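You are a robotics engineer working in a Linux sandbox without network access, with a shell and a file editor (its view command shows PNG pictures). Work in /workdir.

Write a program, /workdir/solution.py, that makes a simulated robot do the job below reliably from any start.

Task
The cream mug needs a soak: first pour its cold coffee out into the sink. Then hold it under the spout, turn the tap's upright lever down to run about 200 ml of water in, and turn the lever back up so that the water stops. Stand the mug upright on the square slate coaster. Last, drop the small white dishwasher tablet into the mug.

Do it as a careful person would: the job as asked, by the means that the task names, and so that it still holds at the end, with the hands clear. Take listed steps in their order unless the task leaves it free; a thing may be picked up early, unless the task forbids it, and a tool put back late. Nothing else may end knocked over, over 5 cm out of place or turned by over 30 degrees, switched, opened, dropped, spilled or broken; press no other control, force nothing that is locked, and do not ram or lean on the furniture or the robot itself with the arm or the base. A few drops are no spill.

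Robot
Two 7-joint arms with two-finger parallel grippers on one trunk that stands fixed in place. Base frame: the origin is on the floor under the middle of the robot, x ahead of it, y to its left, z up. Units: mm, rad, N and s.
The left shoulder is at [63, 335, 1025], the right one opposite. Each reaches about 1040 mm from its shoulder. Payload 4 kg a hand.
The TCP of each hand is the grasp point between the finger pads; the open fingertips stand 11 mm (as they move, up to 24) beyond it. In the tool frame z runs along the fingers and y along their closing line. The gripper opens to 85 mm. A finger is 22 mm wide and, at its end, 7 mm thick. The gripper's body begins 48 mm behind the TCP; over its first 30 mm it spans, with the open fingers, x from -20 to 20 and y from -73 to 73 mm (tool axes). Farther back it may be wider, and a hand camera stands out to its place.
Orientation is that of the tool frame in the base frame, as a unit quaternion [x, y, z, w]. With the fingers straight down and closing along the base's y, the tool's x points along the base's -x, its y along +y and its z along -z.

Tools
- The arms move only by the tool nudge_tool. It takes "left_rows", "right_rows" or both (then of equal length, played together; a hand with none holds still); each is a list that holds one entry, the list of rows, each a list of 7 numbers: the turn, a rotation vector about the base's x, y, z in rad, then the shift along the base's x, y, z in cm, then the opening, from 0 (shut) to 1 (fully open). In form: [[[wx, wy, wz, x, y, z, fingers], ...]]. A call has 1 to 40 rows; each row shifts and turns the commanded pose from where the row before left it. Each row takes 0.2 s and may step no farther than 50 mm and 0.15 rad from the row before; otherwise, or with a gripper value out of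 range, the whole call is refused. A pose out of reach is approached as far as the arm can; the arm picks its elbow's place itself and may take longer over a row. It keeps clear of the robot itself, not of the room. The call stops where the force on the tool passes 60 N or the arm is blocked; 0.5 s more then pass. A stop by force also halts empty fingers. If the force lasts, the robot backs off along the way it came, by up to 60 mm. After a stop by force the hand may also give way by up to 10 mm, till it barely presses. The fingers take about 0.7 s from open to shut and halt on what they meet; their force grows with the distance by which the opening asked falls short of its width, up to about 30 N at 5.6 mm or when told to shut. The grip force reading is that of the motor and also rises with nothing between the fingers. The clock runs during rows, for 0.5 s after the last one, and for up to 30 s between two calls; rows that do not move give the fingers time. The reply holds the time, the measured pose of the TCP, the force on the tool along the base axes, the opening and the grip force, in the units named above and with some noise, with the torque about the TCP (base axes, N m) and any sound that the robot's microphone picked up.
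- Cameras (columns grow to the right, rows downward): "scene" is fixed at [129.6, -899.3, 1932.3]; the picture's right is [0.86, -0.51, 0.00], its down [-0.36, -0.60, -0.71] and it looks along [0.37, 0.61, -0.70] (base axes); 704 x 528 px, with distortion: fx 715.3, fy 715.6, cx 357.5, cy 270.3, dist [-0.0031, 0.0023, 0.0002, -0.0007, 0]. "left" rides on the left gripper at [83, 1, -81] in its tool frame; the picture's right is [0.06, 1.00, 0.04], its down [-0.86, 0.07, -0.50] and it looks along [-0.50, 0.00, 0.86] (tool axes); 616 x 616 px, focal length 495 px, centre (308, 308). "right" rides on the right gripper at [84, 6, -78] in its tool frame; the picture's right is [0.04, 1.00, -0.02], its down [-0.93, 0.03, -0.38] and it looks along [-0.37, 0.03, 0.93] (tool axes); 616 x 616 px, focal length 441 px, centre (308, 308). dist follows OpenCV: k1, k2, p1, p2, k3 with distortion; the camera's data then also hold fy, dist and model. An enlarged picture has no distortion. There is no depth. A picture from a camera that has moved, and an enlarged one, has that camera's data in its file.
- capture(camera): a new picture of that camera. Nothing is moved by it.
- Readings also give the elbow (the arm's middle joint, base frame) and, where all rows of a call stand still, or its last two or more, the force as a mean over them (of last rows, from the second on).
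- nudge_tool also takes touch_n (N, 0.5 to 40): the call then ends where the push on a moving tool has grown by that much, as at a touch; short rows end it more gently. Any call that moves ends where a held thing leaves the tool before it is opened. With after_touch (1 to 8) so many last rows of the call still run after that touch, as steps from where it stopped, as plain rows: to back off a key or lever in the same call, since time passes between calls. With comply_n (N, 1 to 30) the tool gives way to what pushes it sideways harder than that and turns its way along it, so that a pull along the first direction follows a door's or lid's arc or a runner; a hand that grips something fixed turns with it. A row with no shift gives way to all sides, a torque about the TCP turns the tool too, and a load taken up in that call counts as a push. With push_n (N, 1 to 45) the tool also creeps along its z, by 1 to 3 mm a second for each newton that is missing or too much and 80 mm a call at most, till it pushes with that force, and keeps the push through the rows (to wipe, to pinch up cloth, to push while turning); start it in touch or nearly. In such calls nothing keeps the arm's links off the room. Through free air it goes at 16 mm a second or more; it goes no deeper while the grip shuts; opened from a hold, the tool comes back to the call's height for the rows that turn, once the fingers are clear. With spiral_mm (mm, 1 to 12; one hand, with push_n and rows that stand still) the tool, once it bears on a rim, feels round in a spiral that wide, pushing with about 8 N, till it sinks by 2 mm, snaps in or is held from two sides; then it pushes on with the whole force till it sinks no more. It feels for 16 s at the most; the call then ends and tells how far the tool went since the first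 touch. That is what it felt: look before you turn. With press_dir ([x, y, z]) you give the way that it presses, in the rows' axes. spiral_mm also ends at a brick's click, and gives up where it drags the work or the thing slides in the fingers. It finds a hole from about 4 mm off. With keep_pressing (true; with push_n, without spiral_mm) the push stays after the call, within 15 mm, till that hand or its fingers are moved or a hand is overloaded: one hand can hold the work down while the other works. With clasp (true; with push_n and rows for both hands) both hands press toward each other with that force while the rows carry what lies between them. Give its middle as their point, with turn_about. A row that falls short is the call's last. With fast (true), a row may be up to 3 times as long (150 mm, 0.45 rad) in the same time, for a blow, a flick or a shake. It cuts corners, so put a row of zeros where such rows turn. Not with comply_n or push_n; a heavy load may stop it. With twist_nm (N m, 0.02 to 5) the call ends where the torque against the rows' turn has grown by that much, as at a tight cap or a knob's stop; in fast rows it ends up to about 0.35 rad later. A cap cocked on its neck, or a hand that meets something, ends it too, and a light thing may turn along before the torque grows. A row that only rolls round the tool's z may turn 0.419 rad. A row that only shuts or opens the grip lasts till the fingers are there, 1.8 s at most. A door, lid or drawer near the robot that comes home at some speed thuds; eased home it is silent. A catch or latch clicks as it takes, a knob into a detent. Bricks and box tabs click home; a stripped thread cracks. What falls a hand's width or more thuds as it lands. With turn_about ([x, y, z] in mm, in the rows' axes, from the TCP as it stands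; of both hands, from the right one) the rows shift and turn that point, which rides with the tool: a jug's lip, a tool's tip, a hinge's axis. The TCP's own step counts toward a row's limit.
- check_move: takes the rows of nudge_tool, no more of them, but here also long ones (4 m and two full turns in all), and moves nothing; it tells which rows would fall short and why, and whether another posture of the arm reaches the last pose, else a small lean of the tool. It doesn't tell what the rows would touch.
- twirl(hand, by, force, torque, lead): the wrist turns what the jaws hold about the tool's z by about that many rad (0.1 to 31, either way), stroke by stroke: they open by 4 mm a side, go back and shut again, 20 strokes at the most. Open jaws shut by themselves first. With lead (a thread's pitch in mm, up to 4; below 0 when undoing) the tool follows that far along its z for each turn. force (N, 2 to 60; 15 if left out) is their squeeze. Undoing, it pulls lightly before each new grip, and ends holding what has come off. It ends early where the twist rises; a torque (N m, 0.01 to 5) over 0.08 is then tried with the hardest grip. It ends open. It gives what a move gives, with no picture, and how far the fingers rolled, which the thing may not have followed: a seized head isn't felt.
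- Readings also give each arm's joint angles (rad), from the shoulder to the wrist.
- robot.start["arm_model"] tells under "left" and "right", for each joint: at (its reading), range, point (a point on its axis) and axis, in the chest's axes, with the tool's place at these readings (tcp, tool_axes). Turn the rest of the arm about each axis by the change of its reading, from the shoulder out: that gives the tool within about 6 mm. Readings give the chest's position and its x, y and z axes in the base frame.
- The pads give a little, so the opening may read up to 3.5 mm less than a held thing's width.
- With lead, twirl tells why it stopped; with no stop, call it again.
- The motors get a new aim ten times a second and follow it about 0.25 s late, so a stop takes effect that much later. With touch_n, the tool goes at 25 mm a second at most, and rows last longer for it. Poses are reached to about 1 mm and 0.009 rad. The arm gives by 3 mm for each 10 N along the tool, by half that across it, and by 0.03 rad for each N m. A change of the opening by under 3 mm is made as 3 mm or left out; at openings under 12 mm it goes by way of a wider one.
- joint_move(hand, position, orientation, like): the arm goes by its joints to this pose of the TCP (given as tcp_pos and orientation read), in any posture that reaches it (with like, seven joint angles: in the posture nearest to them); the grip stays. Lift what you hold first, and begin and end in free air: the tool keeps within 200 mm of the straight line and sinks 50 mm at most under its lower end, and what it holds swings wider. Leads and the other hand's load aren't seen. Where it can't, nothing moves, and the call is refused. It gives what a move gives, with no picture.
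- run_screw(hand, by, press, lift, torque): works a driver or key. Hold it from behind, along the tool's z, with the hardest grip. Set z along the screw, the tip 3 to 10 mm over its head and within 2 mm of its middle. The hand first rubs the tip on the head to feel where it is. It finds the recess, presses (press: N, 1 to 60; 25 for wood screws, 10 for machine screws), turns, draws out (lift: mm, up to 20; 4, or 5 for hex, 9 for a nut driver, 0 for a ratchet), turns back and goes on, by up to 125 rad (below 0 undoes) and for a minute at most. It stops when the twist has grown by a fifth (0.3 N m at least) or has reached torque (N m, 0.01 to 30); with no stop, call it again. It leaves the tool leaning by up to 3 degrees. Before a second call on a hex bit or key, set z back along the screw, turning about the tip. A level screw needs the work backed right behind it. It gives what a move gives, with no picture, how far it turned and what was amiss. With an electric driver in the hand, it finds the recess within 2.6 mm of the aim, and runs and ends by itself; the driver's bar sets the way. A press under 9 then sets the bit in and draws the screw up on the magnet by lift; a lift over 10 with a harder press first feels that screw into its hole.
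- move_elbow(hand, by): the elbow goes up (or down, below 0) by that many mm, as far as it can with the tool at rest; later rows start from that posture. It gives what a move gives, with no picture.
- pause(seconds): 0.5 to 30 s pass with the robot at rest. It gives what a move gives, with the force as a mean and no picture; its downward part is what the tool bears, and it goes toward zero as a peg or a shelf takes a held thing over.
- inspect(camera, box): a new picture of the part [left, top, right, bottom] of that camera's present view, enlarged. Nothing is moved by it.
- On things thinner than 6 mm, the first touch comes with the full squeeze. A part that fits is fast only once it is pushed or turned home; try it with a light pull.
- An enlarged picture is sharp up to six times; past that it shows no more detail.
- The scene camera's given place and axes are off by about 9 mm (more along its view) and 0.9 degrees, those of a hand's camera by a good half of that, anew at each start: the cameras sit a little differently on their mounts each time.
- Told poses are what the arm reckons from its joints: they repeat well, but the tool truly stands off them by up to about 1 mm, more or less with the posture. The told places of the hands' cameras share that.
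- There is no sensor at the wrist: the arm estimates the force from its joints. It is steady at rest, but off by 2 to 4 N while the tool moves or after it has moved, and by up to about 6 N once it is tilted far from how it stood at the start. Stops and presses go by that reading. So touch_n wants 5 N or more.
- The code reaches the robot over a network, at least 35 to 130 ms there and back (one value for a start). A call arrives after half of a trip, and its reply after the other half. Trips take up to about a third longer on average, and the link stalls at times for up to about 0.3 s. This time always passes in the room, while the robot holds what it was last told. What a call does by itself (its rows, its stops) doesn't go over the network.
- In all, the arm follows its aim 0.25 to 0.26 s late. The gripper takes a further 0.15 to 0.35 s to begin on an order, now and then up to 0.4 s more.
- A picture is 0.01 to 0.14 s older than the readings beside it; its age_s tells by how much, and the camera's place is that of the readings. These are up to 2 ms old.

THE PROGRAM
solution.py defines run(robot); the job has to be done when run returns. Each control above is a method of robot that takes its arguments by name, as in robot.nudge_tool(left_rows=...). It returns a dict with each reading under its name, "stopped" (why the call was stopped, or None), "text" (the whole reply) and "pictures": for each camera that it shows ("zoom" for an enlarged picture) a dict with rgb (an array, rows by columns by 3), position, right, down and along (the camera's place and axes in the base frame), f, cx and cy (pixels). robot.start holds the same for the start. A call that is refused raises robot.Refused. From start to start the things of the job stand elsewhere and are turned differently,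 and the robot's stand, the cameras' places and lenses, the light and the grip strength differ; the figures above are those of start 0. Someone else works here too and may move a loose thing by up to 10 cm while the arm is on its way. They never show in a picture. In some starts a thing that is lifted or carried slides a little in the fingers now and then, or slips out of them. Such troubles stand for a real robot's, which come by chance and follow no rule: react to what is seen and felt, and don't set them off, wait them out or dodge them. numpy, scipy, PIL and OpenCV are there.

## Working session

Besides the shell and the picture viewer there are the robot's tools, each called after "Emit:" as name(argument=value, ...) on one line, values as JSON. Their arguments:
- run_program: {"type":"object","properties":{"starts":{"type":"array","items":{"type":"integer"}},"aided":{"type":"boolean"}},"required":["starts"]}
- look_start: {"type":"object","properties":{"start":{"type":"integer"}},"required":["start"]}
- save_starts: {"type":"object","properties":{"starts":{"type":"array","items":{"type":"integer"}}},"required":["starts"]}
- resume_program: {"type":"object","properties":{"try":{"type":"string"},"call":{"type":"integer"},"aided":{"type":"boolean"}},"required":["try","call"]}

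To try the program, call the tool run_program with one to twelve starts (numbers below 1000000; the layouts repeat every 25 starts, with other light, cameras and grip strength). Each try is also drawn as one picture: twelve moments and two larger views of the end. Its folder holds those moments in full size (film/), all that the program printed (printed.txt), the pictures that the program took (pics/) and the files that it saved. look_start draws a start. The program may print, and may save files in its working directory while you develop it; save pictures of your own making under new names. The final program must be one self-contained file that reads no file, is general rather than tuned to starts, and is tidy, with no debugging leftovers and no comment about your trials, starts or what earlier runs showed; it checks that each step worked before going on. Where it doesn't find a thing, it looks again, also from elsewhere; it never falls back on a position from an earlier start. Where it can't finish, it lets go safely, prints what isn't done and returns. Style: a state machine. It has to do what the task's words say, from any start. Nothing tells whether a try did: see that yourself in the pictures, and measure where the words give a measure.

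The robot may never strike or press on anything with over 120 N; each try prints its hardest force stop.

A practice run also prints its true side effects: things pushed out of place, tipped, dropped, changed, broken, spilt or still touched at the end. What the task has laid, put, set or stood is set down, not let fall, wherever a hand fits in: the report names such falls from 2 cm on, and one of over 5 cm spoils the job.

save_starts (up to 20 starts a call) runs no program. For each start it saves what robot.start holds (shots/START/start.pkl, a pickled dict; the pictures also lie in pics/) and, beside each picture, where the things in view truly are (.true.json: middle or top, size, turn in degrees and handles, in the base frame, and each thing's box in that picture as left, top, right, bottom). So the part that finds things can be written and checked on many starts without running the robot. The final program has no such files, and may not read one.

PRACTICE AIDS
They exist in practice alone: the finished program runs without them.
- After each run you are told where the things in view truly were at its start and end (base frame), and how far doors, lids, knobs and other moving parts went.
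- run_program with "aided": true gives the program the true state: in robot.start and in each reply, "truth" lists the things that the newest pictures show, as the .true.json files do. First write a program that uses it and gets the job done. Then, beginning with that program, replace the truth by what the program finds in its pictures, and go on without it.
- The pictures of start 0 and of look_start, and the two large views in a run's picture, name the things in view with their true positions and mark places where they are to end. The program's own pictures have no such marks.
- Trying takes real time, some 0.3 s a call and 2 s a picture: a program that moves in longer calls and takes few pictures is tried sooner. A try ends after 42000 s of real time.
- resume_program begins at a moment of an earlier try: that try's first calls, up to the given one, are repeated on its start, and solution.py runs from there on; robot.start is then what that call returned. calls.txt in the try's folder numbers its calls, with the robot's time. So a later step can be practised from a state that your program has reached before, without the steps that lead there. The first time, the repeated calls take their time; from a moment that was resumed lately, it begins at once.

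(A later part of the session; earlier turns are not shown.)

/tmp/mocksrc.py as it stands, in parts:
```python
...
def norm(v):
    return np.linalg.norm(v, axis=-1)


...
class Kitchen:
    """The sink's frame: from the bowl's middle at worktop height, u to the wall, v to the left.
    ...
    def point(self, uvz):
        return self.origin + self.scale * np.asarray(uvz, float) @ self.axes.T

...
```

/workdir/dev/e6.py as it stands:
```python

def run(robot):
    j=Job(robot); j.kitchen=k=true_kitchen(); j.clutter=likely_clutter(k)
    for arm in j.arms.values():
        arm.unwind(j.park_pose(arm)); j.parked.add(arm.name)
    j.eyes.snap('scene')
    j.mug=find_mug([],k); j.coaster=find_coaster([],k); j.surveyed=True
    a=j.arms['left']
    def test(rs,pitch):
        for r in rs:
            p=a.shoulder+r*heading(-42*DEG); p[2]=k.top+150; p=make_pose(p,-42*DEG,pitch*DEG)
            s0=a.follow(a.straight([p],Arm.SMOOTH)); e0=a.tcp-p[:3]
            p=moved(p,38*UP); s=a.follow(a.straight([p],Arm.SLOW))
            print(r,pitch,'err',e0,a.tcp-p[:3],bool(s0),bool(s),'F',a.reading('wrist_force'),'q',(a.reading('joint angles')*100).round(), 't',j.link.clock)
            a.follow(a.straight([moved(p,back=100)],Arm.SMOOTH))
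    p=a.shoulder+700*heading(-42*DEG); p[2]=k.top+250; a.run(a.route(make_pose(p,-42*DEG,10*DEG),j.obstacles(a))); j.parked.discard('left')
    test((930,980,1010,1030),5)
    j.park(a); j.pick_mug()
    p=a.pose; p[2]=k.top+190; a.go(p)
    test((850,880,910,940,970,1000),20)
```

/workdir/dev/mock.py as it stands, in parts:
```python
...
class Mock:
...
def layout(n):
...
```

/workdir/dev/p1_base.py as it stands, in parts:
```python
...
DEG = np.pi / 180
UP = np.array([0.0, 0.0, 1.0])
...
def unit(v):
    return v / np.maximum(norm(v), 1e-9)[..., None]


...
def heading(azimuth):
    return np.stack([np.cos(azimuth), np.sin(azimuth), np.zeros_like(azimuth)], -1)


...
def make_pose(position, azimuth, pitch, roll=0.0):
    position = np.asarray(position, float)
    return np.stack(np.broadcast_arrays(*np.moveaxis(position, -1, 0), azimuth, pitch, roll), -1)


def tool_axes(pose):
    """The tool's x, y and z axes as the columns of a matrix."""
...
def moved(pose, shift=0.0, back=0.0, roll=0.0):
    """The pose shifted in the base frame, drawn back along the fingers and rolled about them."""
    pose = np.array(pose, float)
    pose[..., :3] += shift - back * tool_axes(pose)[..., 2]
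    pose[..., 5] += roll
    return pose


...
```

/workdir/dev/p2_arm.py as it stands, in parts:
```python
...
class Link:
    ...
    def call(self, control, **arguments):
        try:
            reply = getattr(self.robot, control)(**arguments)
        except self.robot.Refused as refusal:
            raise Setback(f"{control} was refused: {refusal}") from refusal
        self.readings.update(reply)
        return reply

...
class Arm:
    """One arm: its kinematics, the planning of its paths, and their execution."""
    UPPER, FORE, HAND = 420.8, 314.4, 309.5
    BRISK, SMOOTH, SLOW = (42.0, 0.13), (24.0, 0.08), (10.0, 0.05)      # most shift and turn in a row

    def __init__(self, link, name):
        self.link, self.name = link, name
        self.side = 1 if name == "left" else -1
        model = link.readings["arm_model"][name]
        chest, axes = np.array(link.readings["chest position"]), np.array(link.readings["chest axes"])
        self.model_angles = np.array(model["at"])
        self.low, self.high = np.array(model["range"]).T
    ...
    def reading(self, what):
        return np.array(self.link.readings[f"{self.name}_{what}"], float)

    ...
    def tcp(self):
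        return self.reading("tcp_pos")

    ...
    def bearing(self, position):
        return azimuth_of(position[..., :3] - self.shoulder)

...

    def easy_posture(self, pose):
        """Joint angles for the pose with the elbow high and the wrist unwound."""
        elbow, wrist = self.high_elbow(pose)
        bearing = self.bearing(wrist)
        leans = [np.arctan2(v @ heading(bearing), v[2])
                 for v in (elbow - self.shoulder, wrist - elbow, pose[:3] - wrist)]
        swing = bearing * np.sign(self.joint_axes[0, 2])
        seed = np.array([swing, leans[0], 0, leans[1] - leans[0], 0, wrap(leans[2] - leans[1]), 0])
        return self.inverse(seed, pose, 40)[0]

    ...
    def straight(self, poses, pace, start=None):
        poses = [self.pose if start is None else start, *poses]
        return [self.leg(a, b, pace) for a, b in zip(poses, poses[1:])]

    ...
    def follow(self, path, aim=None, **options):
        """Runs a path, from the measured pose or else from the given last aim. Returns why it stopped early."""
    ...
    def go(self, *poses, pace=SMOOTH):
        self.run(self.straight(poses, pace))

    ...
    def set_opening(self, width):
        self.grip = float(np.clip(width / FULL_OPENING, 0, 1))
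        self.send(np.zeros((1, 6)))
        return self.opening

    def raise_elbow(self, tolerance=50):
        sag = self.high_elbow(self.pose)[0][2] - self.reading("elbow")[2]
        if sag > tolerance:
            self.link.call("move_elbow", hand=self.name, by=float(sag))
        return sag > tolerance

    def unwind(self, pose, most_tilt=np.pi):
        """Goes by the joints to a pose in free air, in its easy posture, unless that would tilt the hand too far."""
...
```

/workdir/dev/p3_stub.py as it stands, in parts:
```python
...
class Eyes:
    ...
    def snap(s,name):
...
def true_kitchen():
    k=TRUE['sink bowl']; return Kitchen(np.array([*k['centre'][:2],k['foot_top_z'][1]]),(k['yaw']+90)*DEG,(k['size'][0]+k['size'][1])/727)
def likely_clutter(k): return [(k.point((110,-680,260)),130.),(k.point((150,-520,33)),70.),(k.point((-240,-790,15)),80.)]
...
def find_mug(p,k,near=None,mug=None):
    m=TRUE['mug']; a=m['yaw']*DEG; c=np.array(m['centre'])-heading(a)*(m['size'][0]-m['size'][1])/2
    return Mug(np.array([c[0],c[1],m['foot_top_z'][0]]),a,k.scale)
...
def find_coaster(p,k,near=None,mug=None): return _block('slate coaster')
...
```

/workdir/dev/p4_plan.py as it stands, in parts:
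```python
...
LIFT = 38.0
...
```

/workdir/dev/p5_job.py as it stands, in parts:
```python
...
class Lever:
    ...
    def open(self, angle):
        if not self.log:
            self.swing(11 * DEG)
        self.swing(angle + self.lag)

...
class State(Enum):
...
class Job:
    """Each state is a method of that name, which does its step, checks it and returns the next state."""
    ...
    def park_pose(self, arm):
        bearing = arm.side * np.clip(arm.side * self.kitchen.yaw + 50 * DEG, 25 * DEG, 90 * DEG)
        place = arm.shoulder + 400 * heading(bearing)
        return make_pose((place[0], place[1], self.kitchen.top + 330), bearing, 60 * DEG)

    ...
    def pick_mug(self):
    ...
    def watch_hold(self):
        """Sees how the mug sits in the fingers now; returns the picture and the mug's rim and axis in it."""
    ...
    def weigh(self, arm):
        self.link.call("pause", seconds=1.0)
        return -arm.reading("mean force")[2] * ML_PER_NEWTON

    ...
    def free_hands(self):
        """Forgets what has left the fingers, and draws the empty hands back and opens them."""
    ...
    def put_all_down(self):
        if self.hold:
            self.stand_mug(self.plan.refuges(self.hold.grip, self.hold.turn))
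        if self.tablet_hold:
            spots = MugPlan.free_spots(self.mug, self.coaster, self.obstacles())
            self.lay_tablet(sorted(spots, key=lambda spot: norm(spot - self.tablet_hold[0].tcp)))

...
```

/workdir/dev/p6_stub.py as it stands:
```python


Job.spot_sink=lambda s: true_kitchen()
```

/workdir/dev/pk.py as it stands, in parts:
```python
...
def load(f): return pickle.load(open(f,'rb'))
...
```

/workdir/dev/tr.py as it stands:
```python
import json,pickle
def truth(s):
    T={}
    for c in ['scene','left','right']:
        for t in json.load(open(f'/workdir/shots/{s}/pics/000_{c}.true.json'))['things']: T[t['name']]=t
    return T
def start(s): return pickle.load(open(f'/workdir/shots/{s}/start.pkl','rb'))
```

Emit:
run_program(starts=[0], aided=true)

```text
start 0: the program crashed; ended at 76 s after 27 calls; force stops 0; side effects: none; picture: runs/010_start0/film.png
truly, at the start (base frame, mm): mug middle [538.0, -272.0, 937.0], turned -64.0 degrees; sink bowl middle [758.0, 3.0, 735.0], turned -89.0 degrees; slate coaster middle [690.0, -335.0, 893.0], turned -96.0 degrees; dishwasher tablet middle [610.0, -476.0, 898.0], turned -59.0 degrees; dishwasher power button middle [473.0, -444.0, 753.0], slid to -0.0 (shut 0.0, open 2.0); dishwasher program dial middle [465.0, -503.0, 759.0], turned to 0.0 degrees (shut 0.0, open 240.0)
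truly, at the end (base frame, mm): mug middle [526.0, -268.0, 937.0], turned -76.0 degrees; sink bowl middle [758.0, 3.0, 735.0], turned -89.0 degrees; slate coaster middle [690.0, -335.0, 893.0], turned -96.0 degrees; dishwasher tablet middle [610.0, -476.0, 898.0], turned -59.0 degrees; dishwasher power button middle [473.0, -444.0, 753.0], slid to -0.0 (shut 0.0, open 2.0); dishwasher program dial middle [465.0, -503.0, 759.0], turned to 0.0 degrees (shut 0.0, open 240.0); dishwasher tablet tray middle [542.0, -782.0, 900.0], turned -116.0 degrees
truly, parts that move: dishwasher power button slides from 0 (shut) to 2 (open) mm: -0 at the start, -0 to -0 on the way, -0 at the end; dishwasher program dial turns from 0 (shut) to 240 (open) degrees: 0 at the start, 0 to 0 on the way, 0 at the end; tap spout turns from 0 (shut) to 60 (open) degrees: 0 at the start, 0 to 0 on the way, 0 at the end; tap lever turns from 0 (shut) to 40 (open) degrees: 0 at the start, 0 to 0 on the way, 0 at the end; kettle lid turns from 0 (shut) to 82 (open) degrees: -0 at the start, -0 to -0 on the way, -0 at the end; kettle switch turns from 0 (shut) to 14 (open) degrees: -0 at the start, -0 to -0 on the way, -0 at the end
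930 5 err [0.4 1.7 0.8] [-0.1 -0.1 -0.1] False False F [ 3.6 -1.1 -3.2] q [-215. -106. -246.  110.   32.  -49.  -87.] t 26.6
980 5 err [-0.1 -0.2 -0.7] [ 0.4 -0.8  0.5] False False F [ 3.4  0.3 -2.5] q [-225. -116. -254.   80.   45.  -32.  -97.] t 32.7
1010 5 err [ 0.1  0.4 -0.4] [ 0.3 -0.7  0.5] False False F [ 2.8  0.1 -2.5] q [-234. -123. -271.   56.   67.  -18. -106.] t 38.7
1030 5 err [-0.5 -0.4  0.1] [-0.   1.3 -0.6] False False F [ 3.4 -0.6 -1.9] q [-244. -132. -308.   34.  133.   -5. -138.] t 44.8
            to the mug: left #0/12 at [-322. -154.  187.] az -51 pitch 30 err 0.4 q [ 1.5  0.3  0.8  2.   0.8 -0.3 -0.9]
            held: rim [ 530. -255.  983.] true [890.0, 983.0] 0
            !! 75.7 nudge_tool stopped in row 4 (left hand): the held thing left the tool; the commanded pose is now the measured one
Traceback (most recent call last):
  File "solution.py", line 1604, in run
    p=a.pose; p[2]=k.top+190; a.go(p)
                              ~~~~^^^
  File "solution.py", line 517, in go
    self.run(self.straight(poses, pace))
    ~~~~~~~~^^^^^^^^^^^^^^^^^^^^^^^^^^^^
  File "solution.py", line 514, in run
    raise Setback(f"the {self.name} arm stopped: {stopped}")
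<run_path>.Setback: the left arm stopped: stopped in row 4 (left hand): the held thing left the tool; the commanded pose is now the measured one
```

View /workdir/runs/010_start0/film.png

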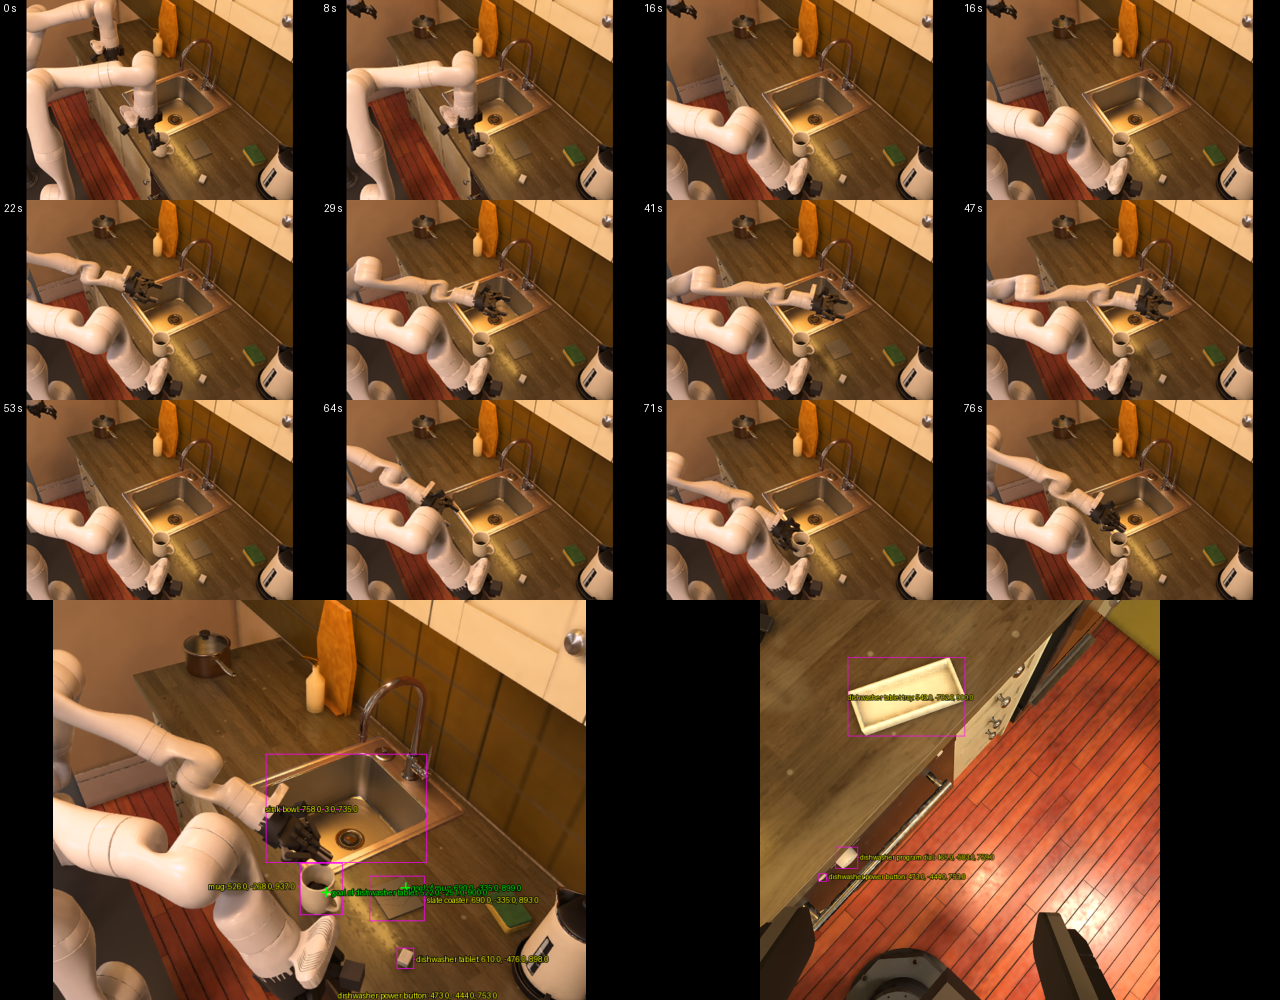

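```bash
cd /workdir/runs/010_start0; tail -8 calls.txt; ls film; python3 - <<'E'
import pickle,glob
for f in sorted(glob.glob('s0*'))[-1:]+glob.glob('../009*/s10*')+glob.glob('../009*/s11*')+glob.glob('../009*/s12*'):
    d=pickle.load(open(f,'rb'))
    print(f,{k:v for k,v in d['state'].items() if k.startswith('left_')},d['truth']['mug'])
E
```

```text
20 65.9 s nudge_tool
21 66.0 s capture
22 67.2 s nudge_tool
23 70.7 s nudge_tool
24 72.4 s nudge_tool
25 72.5 s capture
26 74.3 s nudge_tool
27 75.7 s nudge_tool
00_0s.png
01_8s.png
02_16s.png
03_16s.png
04_22s.png
05_29s.png
06_41s.png
07_47s.png
08_53s.png
09_64s.png
10_71s.png
11_76s.png
s04_left_pick_mug-watch_hold.pkl {'left_tcp_pos': [527.5, -253.2, 956.3], 'left_orientation': [0.786, -0.366, 0.451, 0.211], 'left_wrist_force': [2.0, -0.9, 2.1], 'left_torque': [-0.12, 0.39, 0.12], 'left_opening': 77.6, 'left_gripper_force': 29.7, 'left_joint angles': [1.33, 0.784, 0.684, 1.731, 0.686, -0.456, -1.014], 'left_elbow': [138.1, 40.8, 1319.9], 'left_mean force': [1.94, -0.77, -0.24]} {'name': 'mug', 'centre': [538.0, -273.0, 937.0], 'size': [114.0, 77.0, 93.0], 'yaw': -64.0, 'tilt': 0, 'foot_top_z': [890.0, 983.0], 'handles': [[561.0, -320.0, 945.0]]}
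../009_start0/s10_left_pick_mug-watch_hold.pkl {'left_tcp_pos': [528.6, -253.1, 955.4], 'left_orientation': [0.785, -0.364, 0.453, 0.215], 'left_wrist_force': [2.1, 0.1, -0.2], 'left_torque': [-0.11, 0.38, -0.05], 'left_opening': 77.6, 'left_gripper_force': 29.5, 'left_joint angles': [1.264, 0.759, 0.572, 1.733, 0.578, -0.424, -0.859], 'left_elbow': [154.0, 53.9, 1328.0], 'left_mean force': [1.98, 0.32, -0.65]} {'name': 'mug', 'centre': [539.0, -272.0, 937.0], 'size': [114.0, 77.0, 93.0], 'yaw': -63.0, 'tilt': 0, 'foot_top_z': [890.0, 983.0], 'handles': [[562.0, -319.0, 944.0]]}
../009_start0/s11_left_carry_mug-watch_hold.pkl {'left_tcp_pos': [527.9, -252.3, 993.1], 'left_orientation': [0.785, -0.366, 0.453, 0.21], 'left_wrist_force': [2.4, -0.6, -6.6], 'left_torque': [-0.28, 0.09, -0.05], 'left_opening': 77.6, 'left_gripper_force': 29.7, 'left_joint angles': [1.222, 0.67, 0.496, 1.702, 0.668, -0.309, -0.883], 'left_elbow': [155.9, 84.2, 1353.0], 'left_mean force': [1.98, 0.32, -0.65]} {'name': 'mug', 'centre': [538.0, -271.0, 974.0], 'size': [114.0, 77.0, 93.0], 'yaw': -63.0, 'tilt': 1, 'foot_top_z': [927.0, 1022.0], 'handles': [[562.0, -318.0, 982.0]]}
../009_start0/s12_left_pour-watch_hold.pkl {'left_tcp_pos': [709.5, -37.3, 958.4], 'left_orientation': [0.801, -0.325, 0.465, 0.19], 'left_wrist_force': [1.9, 0.8, -5.1], 'left_torque': [-0.2, 0.14, 0.1], 'left_opening': 77.2, 'left_gripper_force': 29.5, 'left_joint angles': [0.25, 0.731, -0.192, 1.667, 0.853, -0.347, -0.518], 'left_elbow': [333.2, 265.9, 1339.1], 'left_mean force': [2.43, 0.51, -5.15]} {'name': 'mug', 'centre': [726.0, -57.0, 936.0], 'size': [114.0, 77.0, 93.0], 'yaw': -52.0, 'tilt': 3, 'foot_top_z': [886.0, 986.0], 'handles': [[758.0, -98.0, 946.0]]}
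```

```bash
cd /workdir/dev; python3 - <<'E'
s=open('e6.py').read()
a=s.index("    p=a.shoulder+700")
s=s[:a]+'''    for i in range(4):
        try:
            while j.pick_mug() is State.PICK_MUG: pass
            a=j.hold.arm; print('lifted',a.opening,a.reading('wrist_force')); j.watch_hold()
            p=a.pose; p[2]=k.top+190; a.go(p); break
        except Setback as e:
            print(e,a.opening,a.tcp); j.free_hands(); j.eyes.snap('scene'); j.mug=find_mug([],k)
    B=-42*DEG if a.name=='left' else 35*DEG
    test((880,910,940,970,1000),20)
    j.watch_hold(); j.put_all_down()
'''
s=s.replace("-42*DEG);","B);").replace("make_pose(p,-42*DEG","make_pose(p,B")
open('e6.py','w').write(s)
E
cat p1_base.py p2_arm.py p3_stub.py p4_plan.py p5_job.py p6_stub.py p7_debug.py e6.py > ../solution.py
```

```text
(no output)
```

Emit:
run_program(starts=[0,3], aided=true)

```text
start 0: the program crashed; ended at 81 s after 33 calls; force stops 0; side effects: mug is still touched; picture: runs/011_start0/film.png
truly, at the start (base frame, mm): mug middle [538.0, -272.0, 937.0], turned -64.0 degrees; sink bowl middle [758.0, 3.0, 735.0], turned -89.0 degrees; slate coaster middle [690.0, -335.0, 893.0], turned -96.0 degrees; dishwasher tablet middle [610.0, -476.0, 898.0], turned -59.0 degrees; dishwasher power button middle [473.0, -444.0, 753.0], slid to -0.0 (shut 0.0, open 2.0); dishwasher program dial middle [465.0, -503.0, 759.0], turned to 0.0 degrees (shut 0.0, open 240.0)
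truly, at the end (base frame, mm): mug middle [525.0, -406.0, 938.0], turned -75.0 degrees; sink bowl middle [758.0, 3.0, 735.0], turned -89.0 degrees; slate coaster middle [671.0, -331.0, 893.0], turned -84.0 degrees; dishwasher tablet middle [610.0, -476.0, 898.0], turned -59.0 degrees; dishwasher power button middle [473.0, -444.0, 753.0], slid to -0.0 (shut 0.0, open 2.0); dishwasher program dial middle [465.0, -503.0, 759.0], turned to 0.0 degrees (shut 0.0, open 240.0); sponge middle [885.0, -499.0, 906.0]; dishwasher tablet tray middle [542.0, -782.0, 900.0], turned -116.0 degrees; kettle switch middle [767.0, -710.0, 927.0], turned to -0.0 degrees (shut 0.0, open 14.0); kettle base middle [865.0, -661.0, 901.0], turned -94.0 degrees; dishwasher start button middle [477.0, -778.0, 753.0], slid to -0.0 (shut 0.0, open 2.0)
truly, parts that move: dishwasher power button slides from 0 (shut) to 2 (open) mm: -0 at the start, -0 to -0 on the way, -0 at the end; dishwasher program dial turns from 0 (shut) to 240 (open) degrees: 0 at the start, 0 to 0 on the way, 0 at the end; tap spout turns from 0 (shut) to 60 (open) degrees: 0 at the start, 0 to 0 on the way, 0 at the end; tap lever turns from 0 (shut) to 40 (open) degrees: 0 at the start, 0 to 0 on the way, 0 at the end; kettle lid turns from 0 (shut) to 82 (open) degrees: -0 at the start, -0 to -0 on the way, -0 at the end; kettle switch turns from 0 (shut) to 14 (open) degrees: -0 at the start, -0 to -0 on the way, -0 at the end; dishwasher start button slides from 0 (shut) to 2 (open) mm: -0 at the start, -0 to -0 on the way, -0 at the end
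 0
lifted 78.0 [ 2.5  0.7 -6. ]
            held: rim [ 530. -255. 1022.] true [905.0, 999.0] 0
880 20 err [ 0.3  0.5 -0.2] [ 0.3 -0.3  0.1] False False F [ 1.3  0.3 -6.9] q [ 82.  81.  18. 120.  78. -12. -89.] t 43.8
910 20 err [0.7 0.3 0.3] [-0.4  0.1 -0.2] False False F [ 3.8  1.2 -6.3] q [ 74.  88.   1. 105.  88.  -1. -88.] t 49.9
940 20 err [-0.2  0.1  1.1] [-0.4 -0.3 -0.1] False False F [ 2.1 -0.4 -7. ] q [ 65.  98. -23.  86.  93.  13. -76.] t 56.7
            !! 63.7 nudge_tool stops so far: 1
            !! 63.7 nudge_tool stopped in row 8 (left hand): the arm was blocked; the commanded pose is now the measured one
970 20 err [  1.3   0.6 -16.2] [  1.2  -1.4 -99.1] False True F [ 2.9 -0.3 -5.4] q [ 61. 122. -48.  62.  94.  28. -55.] t 63.7
            !! 69.3 nudge_tool stops so far: 2
            !! 69.3 nudge_tool stopped in row 9 (left hand): the arm was blocked; the commanded pose is now the measured one
            !! 72.8 nudge_tool stops so far: 3
            !! 72.8 nudge_tool stopped in row 12 (left hand): the arm was blocked; the commanded pose is now the measured one
1000 20 err [  2.4   2.2 -61.5] [ -0.1  -1.  -98.1] True True F [ 2.9 -0.4 -1.7] q [ 66. 136. -61.  28.  79.  44. -22.] t 72.8
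            held: rim [ 732. -274. 1150.] true [1040.0, 1140.0] 3
            to stand the mug down: left #0/25 at [-247. -397.   96.] az -61 pitch 30 err 8.9 q [ 0.9  0.9 -0.2  1.2  0.8  0.  -0.7]
            held: rim [ 524. -394. 1012.] true [884.0, 996.0] 9
Traceback (most recent call last):
  File "solution.py", line 1610, in run
    j.watch_hold(); j.put_all_down()
                    ~~~~~~~~~~~~~~^^
  File "solution.py", line 1533, in put_all_down
    self.stand_mug(self.plan.refuges(self.hold.grip, self.hold.turn))
    ~~~~~~~~~~~~~~^^^^^^^^^^^^^^^^^^^^^^^^^^^^^^^^^^^^^^^^^^^^^^^^^^^
  File "solution.py", line 1335, in stand_mug
    arm.go(moved(down, (doubt + 3) * UP), pace=Arm.SLOW)
    ~~~~~~^^^^^^^^^^^^^^^^^^^^^^^^^^^^^^^^^^^^^^^^^^^^^^
  File "solution.py", line 517, in go
    self.run(self.straight(poses, pace))
    ~~~~~~~~^^^^^^^^^^^^^^^^^^^^^^^^^^^^
  File "solution.py", line 514, in run
    raise Setback(f"the {self.name} arm stopped: {stopped}")
<run_path>.Setback: the left arm stopped: the hand fell short of its aim

start 3: the program crashed; ended at 66 s after 27 calls; force stops 0; side effects: mug is still touched; picture: runs/011_start3/film.png
truly, at the start (base frame, mm): mug middle [674.0, -147.0, 958.0], turned -59.0 degrees; sink bowl middle [761.0, 129.0, 752.0], turned -84.0 degrees; slate coaster middle [853.0, -277.0, 913.0], turned -152.0 degrees; dishwasher tablet middle [755.0, -477.0, 918.0], turned -136.0 degrees
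truly, at the end (base frame, mm): mug middle [735.0, -288.0, 958.0], turned -65.0 degrees; sink bowl middle [761.0, 129.0, 752.0], turned -84.0 degrees; slate coaster middle [872.0, -267.0, 913.0], turned -152.0 degrees; dishwasher tablet middle [755.0, -477.0, 918.0], turned -136.0 degrees; dishwasher power button middle [518.0, -353.0, 771.0], slid to -0.0 (shut 0.0, open 2.0); dishwasher program dial middle [516.0, -414.0, 777.0], turned to 0.0 degrees (shut 0.0, open 240.0); sponge middle [1033.0, -457.0, 926.0]; dishwasher tablet tray middle [617.0, -677.0, 920.0], turned -100.0 degrees
truly, parts that move: tap spout turns from 0 (shut) to 60 (open) degrees: 0 at the start, 0 to 0 on the way, 0 at the end; dishwasher power button slides from 0 (shut) to 2 (open) mm: -0 at the start, -0 to -0 on the way, -0 at the end; dishwasher program dial turns from 0 (shut) to 240 (open) degrees: 0 at the start, 0 to 0 on the way, 0 at the end; tap lever turns from 0 (shut) to 40 (open) degrees: 0 at the start, 0 to 0 on the way, 0 at the end; kettle lid turns from 0 (shut) to 82 (open) degrees: -0 at the start, -0 to -0 on the way, -0 at the end; kettle switch turns from 0 (shut) to 14 (open) degrees: -0 at the start, -0 to -0 on the way, -0 at the end
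8 (left hand): the arm was blocked; the commanded pose is now the measured one
940 20 err [ -0.1  -0.5 -24.7] [   1.3   -1.6 -115.8] True True F [-0.7  3.2 -6. ] q [  53.  114.  -58.   84. -174.  -26.  217.] t 52.8
            !! 59.1 nudge_tool stops so far: 2
            !! 59.1 nudge_tool stopped in row 9 (left hand): the arm was blocked; the commanded pose is now the measured one
            !! 63.4 nudge_tool stops so far: 3
            !! 63.4 nudge_tool stopped in row 14 (left hand): the arm was blocked; the commanded pose is now the measured one
970 20 err [ -1.9   0.5 -81.3] [   2.7   -0.9 -118.2] True True F [-0.6  3.1 -3.1] q [ 88. 120.  57.  62. -99.  34.  52.] t 63.4
            !! 66.3 nudge_tool stops so far: 4
            !! 66.3 nudge_tool stopped in row 10 (left hand): the arm was blocked; the commanded pose is now the measured one
Traceback (most recent call last):
  File "solution.py", line 245, in call
    reply = getattr(self.robot, control)(**arguments)
Refused: row 1 steps farther than a row can; nothing moved

The above exception was the direct cause of the following exception:

Traceback (most recent call last):
  File "solution.py", line 1609, in run
    test((880,910,940,970,1000),20)
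    ~~~~^^^^^^^^^^^^^^^^^^^^^^^^^^^
  File "solution.py", line 1597, in test
    s0=a.follow(a.straight([p],Arm.SMOOTH)); e0=a.tcp-p[:3]
  File "solution.py", line 501, in follow
    stopped = self.send(np.hstack([turn_between(axes[:-1], axes[1:]), shifts / 10]), **options)["stopped"]
              ~~~~~~~~~^^^^^^^^^^^^^^^^^^^^^^^^^^^^^^^^^^^^^^^^^^^^^^^^^^^^^^^^^^^^^^^^^^^^^^^^
  File "solution.py", line 486, in send
    return self.link.call("nudge_tool", **{f"{self.name}_rows": [rows]}, **options)
           ~~~~~~~~~~~~~~^^^^^^^^^^^^^^^^^^^^^^^^^^^^^^^^^^^^^^^^^^^^^^^^^^^^^^^^^^
  File "solution.py", line 1581, in _c
    d=_call(s,control,**k)
  File "solution.py", line 247, in call
    raise Setback(f"{control} was refused: {refusal}") from refusal
<run_path>.Setback: nudge_tool was refused: row 1 steps farther than a row can; nothing moved
```

```bash
cd /workdir/runs; ls -l --time-style=full-iso 01[12]*/start.pkl | awk '{print $7,$9}'
```

```text
23:08:29.666848957 011_start0/start.pkl
23:08:38.107194524 011_start3/start.pkl
```

```bash
cd /workdir/dev; grep -v "!!" ../runs/011_start3/printed.txt | head -9 | cut -c1-170; grep -v "!!" ../runs/011_start0/printed.txt | head -4 | cut -c1-170; python3 - <<'E'
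import mock,numpy as np
from mock import *
for n in range(25):
    st,T=layout(n); m=Mock(st,T); k=m.k
    P={'outlet':k.point(Kitchen.OUTLET),'lever':k.point(Kitchen.LEVER_GRIP),'mug':np.array(T['mug']['centre']),'coaster':np.array(T['slate coaster']['centre']),'tab':np.array(T['dishwasher tablet']['centre'])}
    print(n,f'yaw {k.yaw/DEG:.0f} top {k.top:.0f}',' '.join(f"{a} {norm((p-m.A['left'].shoulder)[:2]):.0f}/{norm((p-m.A['right'].shoulder)[:2]):.0f}" for a,p in P.items()),T['mug']['size'][1:])
E
```

```text
            to the mug: left #0/12 at [-223. -143.  165.] az -46 pitch 20 err 1.5 q [-0.2  0.6 -1.1  2.1 -0.5 -0.6  0.9]
            held: rim [ 664. -131. 1005.] true [910.0, 1005.0] 0
lifted 78.4 [ 0.4  3.4 -7.8]
            held: rim [ 665. -130. 1043.] true [947.0, 1043.0] 1
880 20 err [0.9 0.4 1. ] [-0.8 -0.3 -0.1] False False F [ 0.7  2.1 -8.5] q [  51.   84.  -46.  116. -124.  -21.  153.] t 39.9
910 20 err [-0.1 -0.4 -0.1] [-0.4 -0.1  0.1] False False F [ 0.3  2.  -9.2] q [  55.   91.  -45.  100. -164.  -20.  194.] t 46.5
940 20 err [ -0.1  -0.5 -24.7] [   1.3   -1.6 -115.8] True True F [-0.7  3.2 -6. ] q [  53.  114.  -58.   84. -174.  -26.  217.] t 52.8
970 20 err [ -1.9   0.5 -81.3] [   2.7   -0.9 -118.2] True True F [-0.6  3.1 -3.1] q [ 88. 120.  57.  62. -99.  34.  52.] t 63.4
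Traceback (most recent call last):
lifted 78.0 [ 2.5  0.7 -6. ]
            held: rim [ 530. -255. 1022.] true [905.0, 999.0] 0
0 yaw 1 top 890 outlet 809/812 lever 1005/967 mug 769/481 coaster 916/630 tab 976/569 [77.0, 93.0]
1 yaw -1 top 890 outlet 824/842 lever 1019/991 mug 863/638 coaster 1086/891 tab 994/535 [76.0, 92.0]
2 yaw -2 top 934 outlet 792/822 lever 996/972 mug 737/516 coaster 1012/678 tab 1004/540 [79.0, 97.0]
3 yaw 6 top 910 outlet 769/876 lever 970/1029 mug 777/641 coaster 999/795 tab 1065/710 [78.0, 95.0]
4 yaw 2 top 882 outlet 790/863 lever 986/1009 mug 954/603 coaster 975/808 tab 1001/676 [76.0, 93.0]
5 yaw 40 top 918 outlet 576/1004 lever 779/1176 mug 747/771 coaster 717/943 tab 969/848 [79.0, 96.0]
6 yaw 43 top 917 outlet 586/1058 lever 790/1229 mug 670/746 coaster 768/983 tab 815/866 [79.0, 96.0]
7 yaw 47 top 929 outlet 605/1013 lever 808/1201 mug 977/936 coaster 816/1033 tab 723/899 [80.0, 98.0]
8 yaw 7 top 895 outlet 776/864 lever 974/1019 mug 765/601 coaster 982/630 tab 831/530 [77.0, 94.0]
9 yaw 43 top 924 outlet 593/1070 lever 797/1241 mug 694/715 coaster 729/882 tab 913/868 [79.0, 97.0]
10 yaw -2 top 925 outlet 804/805 lever 1009/961 mug 939/601 coaster 1052/794 tab 792/384 [80.0, 97.0]
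11 yaw 49 top 928 outlet 537/1050 lever 743/1227 mug 642/929 coaster 798/1142 tab 579/750 [80.0, 98.0]
12 yaw -38 top 929 outlet 1004/647 lever 1208/803 mug 1081/558 coaster 1231/627 tab 860/318 [80.0, 97.0]
13 yaw -5 top 918 outlet 851/782 lever 1050/941 mug 858/478 coaster 1161/890 tab 1160/784 [78.0, 95.0]
14 yaw 1 top 911 outlet 808/826 lever 1008/982 mug 780/494 coaster 984/672 tab 943/533 [78.0, 95.0]
15 yaw 6 top 917 outlet 786/865 lever 986/1022 mug 735/518 coaster 1023/771 tab 964/594 [78.0, 95.0]
16 yaw 41 top 900 outlet 607/990 lever 805/1167 mug 809/786 coaster 828/956 tab 891/924 [78.0, 95.0]
17 yaw 1 top 881 outlet 800/861 lever 995/1006 mug 776/511 coaster 1078/830 tab 983/519 [76.0, 92.0]
18 yaw 5 top 925 outlet 787/842 lever 991/1003 mug 1007/644 coaster 905/697 tab 760/482 [79.0, 97.0]
19 yaw 3 top 891 outlet 782/796 lever 977/951 mug 914/548 coaster 965/730 tab 905/450 [76.0, 93.0]
20 yaw -7 top 894 outlet 843/786 lever 1040/936 mug 848/560 coaster 1027/682 tab 1095/656 [77.0, 93.0]
21 yaw 5 top 883 outlet 784/824 lever 977/979 mug 934/561 coaster 975/716 tab 864/612 [76.0, 92.0]
22 yaw 1 top 887 outlet 788/810 lever 982/960 mug 990/547 coaster 1065/836 tab 800/504 [76.0, 92.0]
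23 yaw 52 top 902 outlet 560/1188 lever 737/1335 mug 407/784 coaster 774/1272 tab 512/933 [77.0, 93.0]
24 yaw 43 top 929 outlet 604/1002 lever 806/1183 mug 677/719 coaster 784/987 tab 899/918 [79.0, 97.0]
```

```bash
cd /workdir/dev
python3 - <<'E'
p='/workdir/dev/p2_arm.py'; s=open(p).read()
s=s.replace('''    def easy_posture(self''','''    def moment(self, poses, elbows, mass):
        """What the shoulder joint has to hold up, in kg mm."""
        wrist = poses[..., :3] - self.HAND * tool_axes(poses)[..., 2]
        links = (elbows - self.shoulder, wrist - elbows, poses[..., :3] - wrist)
        arms = sum((borne + mass) * link[..., :2] for borne, link in zip(self.BORNE, links))
        return (arms * unit(links[0][..., :2])).sum(-1)

    def easy_posture(self''').replace('''    BRISK, SMOOTH, SLOW =''','''    BORNE = (4.97, 2.99, 1.03)      # kg that weigh on the end of each of these links
    BRISK, SMOOTH, SLOW =''')
open(p,'w').write(s)
E
cat > e6.py <<'E'

def run(robot):
    j=Job(robot); j.kitchen=k=true_kitchen(); j.clutter=likely_clutter(k)
    for arm in j.arms.values():
        arm.unwind(j.park_pose(arm)); j.parked.add(arm.name)
    j.eyes.snap('scene')
    j.mug=find_mug([],k); j.coaster=find_coaster([],k); j.surveyed=True
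    for i in range(4):
        try:
            while j.pick_mug() is State.PICK_MUG: pass
            a=j.hold.arm; w1=j.weigh(a); p0=a.pose
            a.go(moved(p0,-LIFT*UP),pace=Arm.SLOW); a.set_opening(85); a.go(p0,pace=Arm.SLOW); w0=j.weigh(a)
            a.go(moved(p0,-LIFT*UP),pace=Arm.SLOW); a.set_opening(0); a.go(p0,pace=Arm.SLOW); w2=j.weigh(a)
            print(f'weights {w1-w0:.0f} {w2-w0:.0f} base {w0:.0f}'); m=(w2-w0)/1000
            p=a.pose; p[2]=k.top+200; a.go(p); break
        except Setback as e:
            print(e); j.free_hands(); j.eyes.snap('scene'); j.mug=find_mug([],k)
    B=a.bearing(k.point((0,-330,0)))
    def at(r):
        p=a.shoulder+r*heading(B); p[2]=k.top+200; return make_pose(p,B,j.hold.pitch)
    for low in (0,1):
        a.go(at(840))
        if low: j.link.call('move_elbow',hand=a.name,by=-130.)
        else: a.raise_elbow(5)
        last=None
        for r in range(860+40*low,1010,12):
            s=a.follow(a.straight([at(r),moved(at(r),10*UP)],Arm.SLOW)); e=a.tcp[2]-at(r)[2]-10
            now=f"r {r} ez {e:.0f} M0 {a.moment(a.pose,a.reading('elbow'),0):.0f} M {a.moment(a.pose,a.reading('elbow'),m):.0f} el {a.reading('elbow')[2]:.0f}"
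            if e<-4 or s: break
            last=now
        print(low,last,'|',now)
        a.follow(a.straight([moved(a.pose,-100*heading(B))],Arm.SMOOTH))
E
cat p1_base.py p2_arm.py p3_stub.py p4_plan.py p5_job.py p6_stub.py e6.py | sed "s/^    print('            held.*/    return None/" > ../solution.py
```

```text
(no output)
```

Emit:
run_program(starts=[25,2,28,14,15,17], aided=true)

```text
start 25: the program ran to its end; ended at 110 s after 48 calls; force stops 0; side effects: mug is still touched; picture: runs/012_start25/film.png
truly, at the start (base frame, mm): mug middle [538.0, -272.0, 937.0], turned -64.0 degrees; sink bowl middle [758.0, 3.0, 735.0], turned -89.0 degrees; slate coaster middle [690.0, -335.0, 893.0], turned -96.0 degrees; dishwasher tablet middle [610.0, -476.0, 898.0], turned -59.0 degrees
truly, at the end (base frame, mm): mug middle [712.0, -277.0, 1074.0], turned -56.0 degrees; sink bowl middle [758.0, 3.0, 735.0], turned -89.0 degrees; slate coaster middle [690.0, -335.0, 893.0], turned -96.0 degrees; dishwasher tablet middle [610.0, -476.0, 898.0], turned -59.0 degrees; tap spout middle [910.0, 5.0, 1157.0], turned to 0.0 degrees (shut 0.0, open 60.0); sponge middle [885.0, -499.0, 906.0]; tap lever middle [988.0, -53.0, 961.0], turned to 0.0 degrees (shut 0.0, open 40.0); dishwasher tablet tray middle [542.0, -782.0, 900.0], turned -116.0 degrees; kettle lid middle [866.0, -665.0, 1101.0], turned to -0.0 degrees (shut 0.0, open 82.0); dishwasher power button middle [473.0, -444.0, 753.0], slid to -0.0 (shut 0.0, open 2.0)
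truly, parts that move: dishwasher power button slides from 0 (shut) to 2 (open) mm: -0 at the start, -0 to -0 on the way, -0 at the end; dishwasher program dial turns from 0 (shut) to 240 (open) degrees: 0 at the start, 0 to 0 on the way, 0 at the end; tap spout turns from 0 (shut) to 60 (open) degrees: 0 at the start, 0 to 0 on the way, 0 at the end; tap lever turns from 0 (shut) to 40 (open) degrees: 0 at the start, 0 to 0 on the way, 0 at the end; kettle lid turns from 0 (shut) to 82 (open) degrees: -0 at the start, -0 to -0 on the way, -0 at the end; kettle switch turns from 0 (shut) to 14 (open) degrees: -0 at the start, -0 to -0 on the way, -0 at the end
weights 74 134 base 12
0 r 980 ez 0 M0 3152 M 3281 el 1164 | r 992 ez -2 M0 3153 M 3282 el 1165
1 r 972 ez -3 M0 3165 M 3295 el 1152 | r 984 ez -5 M0 3168 M 3297 el 1151

start 2: the program ran to its end; ended at 96 s after 41 calls; force stops 0; side effects: mug is still touched; picture: runs/012_start2/film.png
truly, at the start (base frame, mm): mug middle [562.0, -210.0, 984.0], turned -89.0 degrees; sink bowl middle [752.0, 38.0, 774.0], turned -92.0 degrees; slate coaster middle [731.0, -428.0, 937.0], turned -123.0 degrees; dishwasher tablet middle [557.0, -542.0, 943.0], turned 71.0 degrees
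truly, at the end (base frame, mm): mug middle [695.0, -268.0, 1131.0], turned -67.0 degrees; sink bowl middle [752.0, 38.0, 774.0], turned -92.0 degrees; slate coaster middle [731.0, -428.0, 937.0], turned -123.0 degrees; dishwasher tablet middle [557.0, -542.0, 943.0], turned 71.0 degrees; sponge middle [843.0, -507.0, 951.0]; tap spout middle [911.0, 33.0, 1211.0], turned to 0.0 degrees (shut 0.0, open 60.0); dishwasher tablet tray middle [501.0, -770.0, 945.0], turned -118.0 degrees; tap lever middle [988.0, -30.0, 1008.0], turned to 0.0 degrees (shut 0.0, open 40.0)
truly, parts that move: tap spout turns from 0 (shut) to 60 (open) degrees: 0 at the start, 0 to 0 on the way, 0 at the end; dishwasher power button slides from 0 (shut) to 2 (open) mm: -0 at the start, -0 to -0 on the way, -0 at the end; dishwasher program dial turns from 0 (shut) to 240 (open) degrees: 0 at the start, 0 to 0 on the way, 0 at the end; tap lever turns from 0 (shut) to 40 (open) degrees: 0 at the start, 0 to 0 on the way, 0 at the end; kettle switch turns from 0 (shut) to 14 (open) degrees: -0 at the start, -0 to -0 on the way, -0 at the end; kettle lid turns from 0 (shut) to 82 (open) degrees: -0 at the start, -0 to -0 on the way, -0 at the end
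weights 571 538 base -182
0 r 944 ez 0 M0 2910 M 3409 el 1256 | r 956 ez -77 M0 3019 M 3529 el 1210
1 r 936 ez -0 M0 2864 M 3339 el 1189 | r 948 ez -8 M0 2940 M 3428 el 1179

start 28: the program ran to its end; ended at 98 s after 42 calls; force stops 0; side effects: mug is still touched; picture: runs/012_start28/film.png
truly, at the start (base frame, mm): mug middle [674.0, -147.0, 958.0], turned -59.0 degrees; sink bowl middle [761.0, 129.0, 752.0], turned -84.0 degrees; slate coaster middle [853.0, -277.0, 913.0], turned -152.0 degrees; dishwasher tablet middle [755.0, -477.0, 918.0], turned -136.0 degrees
truly, at the end (base frame, mm): mug middle [765.0, -185.0, 1103.0], turned -54.0 degrees; sink bowl middle [761.0, 129.0, 752.0], turned -84.0 degrees; slate coaster middle [853.0, -277.0, 913.0], turned -152.0 degrees; dishwasher tablet middle [755.0, -477.0, 918.0], turned -136.0 degrees; tap spout middle [916.0, 146.0, 1182.0], turned to 0.0 degrees (shut 0.0, open 60.0); tap lever middle [1000.0, 96.0, 982.0], turned to 0.0 degrees (shut 0.0, open 40.0); dishwasher tablet tray middle [617.0, -677.0, 920.0], turned -100.0 degrees
truly, parts that move: tap spout turns from 0 (shut) to 60 (open) degrees: 0 at the start, 0 to 0 on the way, 0 at the end; dishwasher power button slides from 0 (shut) to 2 (open) mm: -0 at the start, -0 to -0 on the way, -0 at the end; dishwasher program dial turns from 0 (shut) to 240 (open) degrees: 0 at the start, 0 to 0 on the way, 0 at the end; tap lever turns from 0 (shut) to 40 (open) degrees: 0 at the start, 0 to 0 on the way, 0 at the end
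weights 510 621 base -103
0 r 944 ez -0 M0 2921 M 3503 el 1264 | r 956 ez -16 M0 2989 M 3578 el 1240
1 r 936 ez 1 M0 2861 M 3405 el 1179 | r 948 ez -5 M0 2932 M 3491 el 1171

start 14: the program ran to its end; ended at 101 s after 44 calls; force stops 0; side effects: mug is still touched; picture: runs/012_start14/film.png
truly, at the start (base frame, mm): mug middle [551.0, -276.0, 958.0], turned -106.0 degrees; sink bowl middle [764.0, 21.0, 753.0], turned -89.0 degrees; slate coaster middle [729.0, -392.0, 914.0], turned 150.0 degrees; dishwasher tablet middle [577.0, -459.0, 919.0], turned -176.0 degrees
truly, at the end (base frame, mm): mug middle [715.0, -269.0, 1090.0], turned -68.0 degrees; sink bowl middle [764.0, 21.0, 753.0], turned -89.0 degrees; slate coaster middle [729.0, -392.0, 914.0], turned 150.0 degrees; dishwasher tablet middle [577.0, -459.0, 919.0], turned -176.0 degrees; tap spout middle [920.0, 23.0, 1183.0], turned to 0.0 degrees (shut 0.0, open 60.0); sponge middle [910.0, -486.0, 927.0]; tap lever middle [998.0, -36.0, 983.0], turned to 0.0 degrees (shut 0.0, open 40.0); dishwasher tablet tray middle [531.0, -791.0, 921.0], turned -76.0 degrees
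truly, parts that move: tap spout turns from 0 (shut) to 60 (open) degrees: 0 at the start, 0 to 0 on the way, 0 at the end; dishwasher power button slides from 0 (shut) to 2 (open) mm: -0 at the start, -0 to -0 on the way, -0 at the end; dishwasher program dial turns from 0 (shut) to 240 (open) degrees: 0 at the start, 0 to 0 on the way, 0 at the end; tap lever turns from 0 (shut) to 40 (open) degrees: 0 at the start, 0 to 0 on the way, 0 at the end; kettle lid turns from 0 (shut) to 82 (open) degrees: -0 at the start, -0 to -0 on the way, -0 at the end
weights 454 511 base 227
0 r 956 ez 0 M0 2967 M 3446 el 1234 | r 968 ez -9 M0 3043 M 3530 el 1210
1 r 960 ez -1 M0 2997 M 3469 el 1168 | r 972 ez -10 M0 3067 M 3550 el 1157

start 15: the program ran to its end; ended at 109 s after 49 calls; force stops 0; side effects: mug is still touched; picture: runs/012_start15/film.png
truly, at the start (base frame, mm): mug middle [563.0, -206.0, 964.0], turned -35.0 degrees; sink bowl middle [768.0, 95.0, 759.0], turned -84.0 degrees; slate coaster middle [830.0, -343.0, 920.0], turned 87.0 degrees; dishwasher tablet middle [644.0, -437.0, 925.0], turned 107.0 degrees
truly, at the end (base frame, mm): mug middle [796.0, -228.0, 1107.0], turned -33.0 degrees; sink bowl middle [768.0, 95.0, 759.0], turned -84.0 degrees; slate coaster middle [830.0, -343.0, 920.0], turned 87.0 degrees; dishwasher tablet middle [644.0, -437.0, 925.0], turned 107.0 degrees; kettle lid middle [893.0, -525.0, 1131.0], turned to -0.0 degrees (shut 0.0, open 82.0); tap spout middle [923.0, 110.0, 1189.0], turned to 0.0 degrees (shut 0.0, open 60.0); sponge middle [1020.0, -396.0, 933.0]; kettle middle [918.0, -538.0, 1031.0], turned -26.0 degrees; tap lever middle [1007.0, 58.0, 989.0], turned to 0.0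 degrees (shut 0.0, open 40.0); kettle base middle [889.0, -524.0, 928.0], turned -26.0 degrees; dishwasher tablet tray middle [600.0, -715.0, 927.0], turned -97.0 degrees
truly, parts that move: dishwasher power button slides from 0 (shut) to 2 (open) mm: -0 at the start, -0 to -0 on the way, -0 at the end; dishwasher program dial turns from 0 (shut) to 240 (open) degrees: 0 at the start, 0 to 0 on the way, 0 at the end; tap spout turns from 0 (shut) to 60 (open) degrees: 0 at the start, 0 to 0 on the way, 0 at the end; kettle lid turns from 0 (shut) to 82 (open) degrees: -0 at the start, -0 to -0 on the way, -0 at the end; tap lever turns from 0 (shut) to 40 (open) degrees: 0 at the start, 0 to 0 on the way, 0 at the end; kettle switch turns from 0 (shut) to 14 (open) degrees: -0 at the start, -0 to -0 on the way, -0 at the end
weights 378 308 base -57
0 r 980 ez 0 M0 3038 M 3334 el 1212 | r 992 ez -4 M0 3096 M 3397 el 1193
1 r 984 ez 0 M0 3054 M 3345 el 1131 | r 996 ez -13 M0 3127 M 3425 el 1120

start 17: the program ran to its end; ended at 95 s after 40 calls; force stops 0; side effects: mug is still touched; picture: runs/012_start17/film.png
truly, at the start (base frame, mm): mug middle [566.0, -258.0, 927.0], turned 34.0 degrees; sink bowl middle [777.0, 76.0, 728.0], turned -89.0 degrees; slate coaster middle [889.0, -359.0, 884.0], turned 119.0 degrees; dishwasher tablet middle [539.0, -529.0, 889.0], turned -171.0 degrees
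truly, at the end (base frame, mm): mug middle [735.0, -191.0, 1073.0], turned 5.0 degrees; sink bowl middle [777.0, 76.0, 728.0], turned -89.0 degrees; slate coaster middle [889.0, -359.0, 884.0], turned 119.0 degrees; dishwasher tablet middle [539.0, -529.0, 889.0], turned -171.0 degrees; tap spout middle [928.0, 79.0, 1145.0], turned to 0.0 degrees (shut 0.0, open 60.0); tap lever middle [1005.0, 23.0, 951.0], turned to 0.0 degrees (shut 0.0, open 40.0); dishwasher tablet tray middle [562.0, -692.0, 891.0], turned -75.0 degrees; sponge middle [991.0, -457.0, 897.0]; dishwasher power button middle [502.0, -370.0, 746.0], slid to -0.0 (shut 0.0, open 2.0)
truly, parts that move: dishwasher power button slides from 0 (shut) to 2 (open) mm: -0 at the start, -0 to -0 on the way, -0 at the end; dishwasher program dial turns from 0 (shut) to 240 (open) degrees: 0 at the start, 0 to 0 on the way, 0 at the end; tap spout turns from 0 (shut) to 60 (open) degrees: 0 at the start, 0 to 0 on the way, 0 at the end; tap lever turns from 0 (shut) to 40 (open) degrees: 0 at the start, 0 to 0 on the way, 0 at the end; kettle lid turns from 0 (shut) to 82 (open) degrees: -0 at the start, -0 to -0 on the way, -0 at the end
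weights 521 504 base -114
0 r 932 ez 1 M0 2942 M 3405 el 1245 | r 944 ez -10 M0 3012 M 3484 el 1223
1 r 924 ez 1 M0 2911 M 3355 el 1174 | r 936 ez -8 M0 2979 M 3434 el 1164
```

```bash
cd /workdir/runs; ls -l --time-style=full-iso 012*/start.pkl | awk '{print $7,$9}'
```

```text
23:15:36.479282767 012_start14/start.pkl
23:15:36.543282770 012_start15/start.pkl
23:15:38.903282869 012_start17/start.pkl
23:15:39.119550835 012_start2/start.pkl
23:16:13.903288504 012_start25/start.pkl
23:16:25.183284821 012_start28/start.pkl
```

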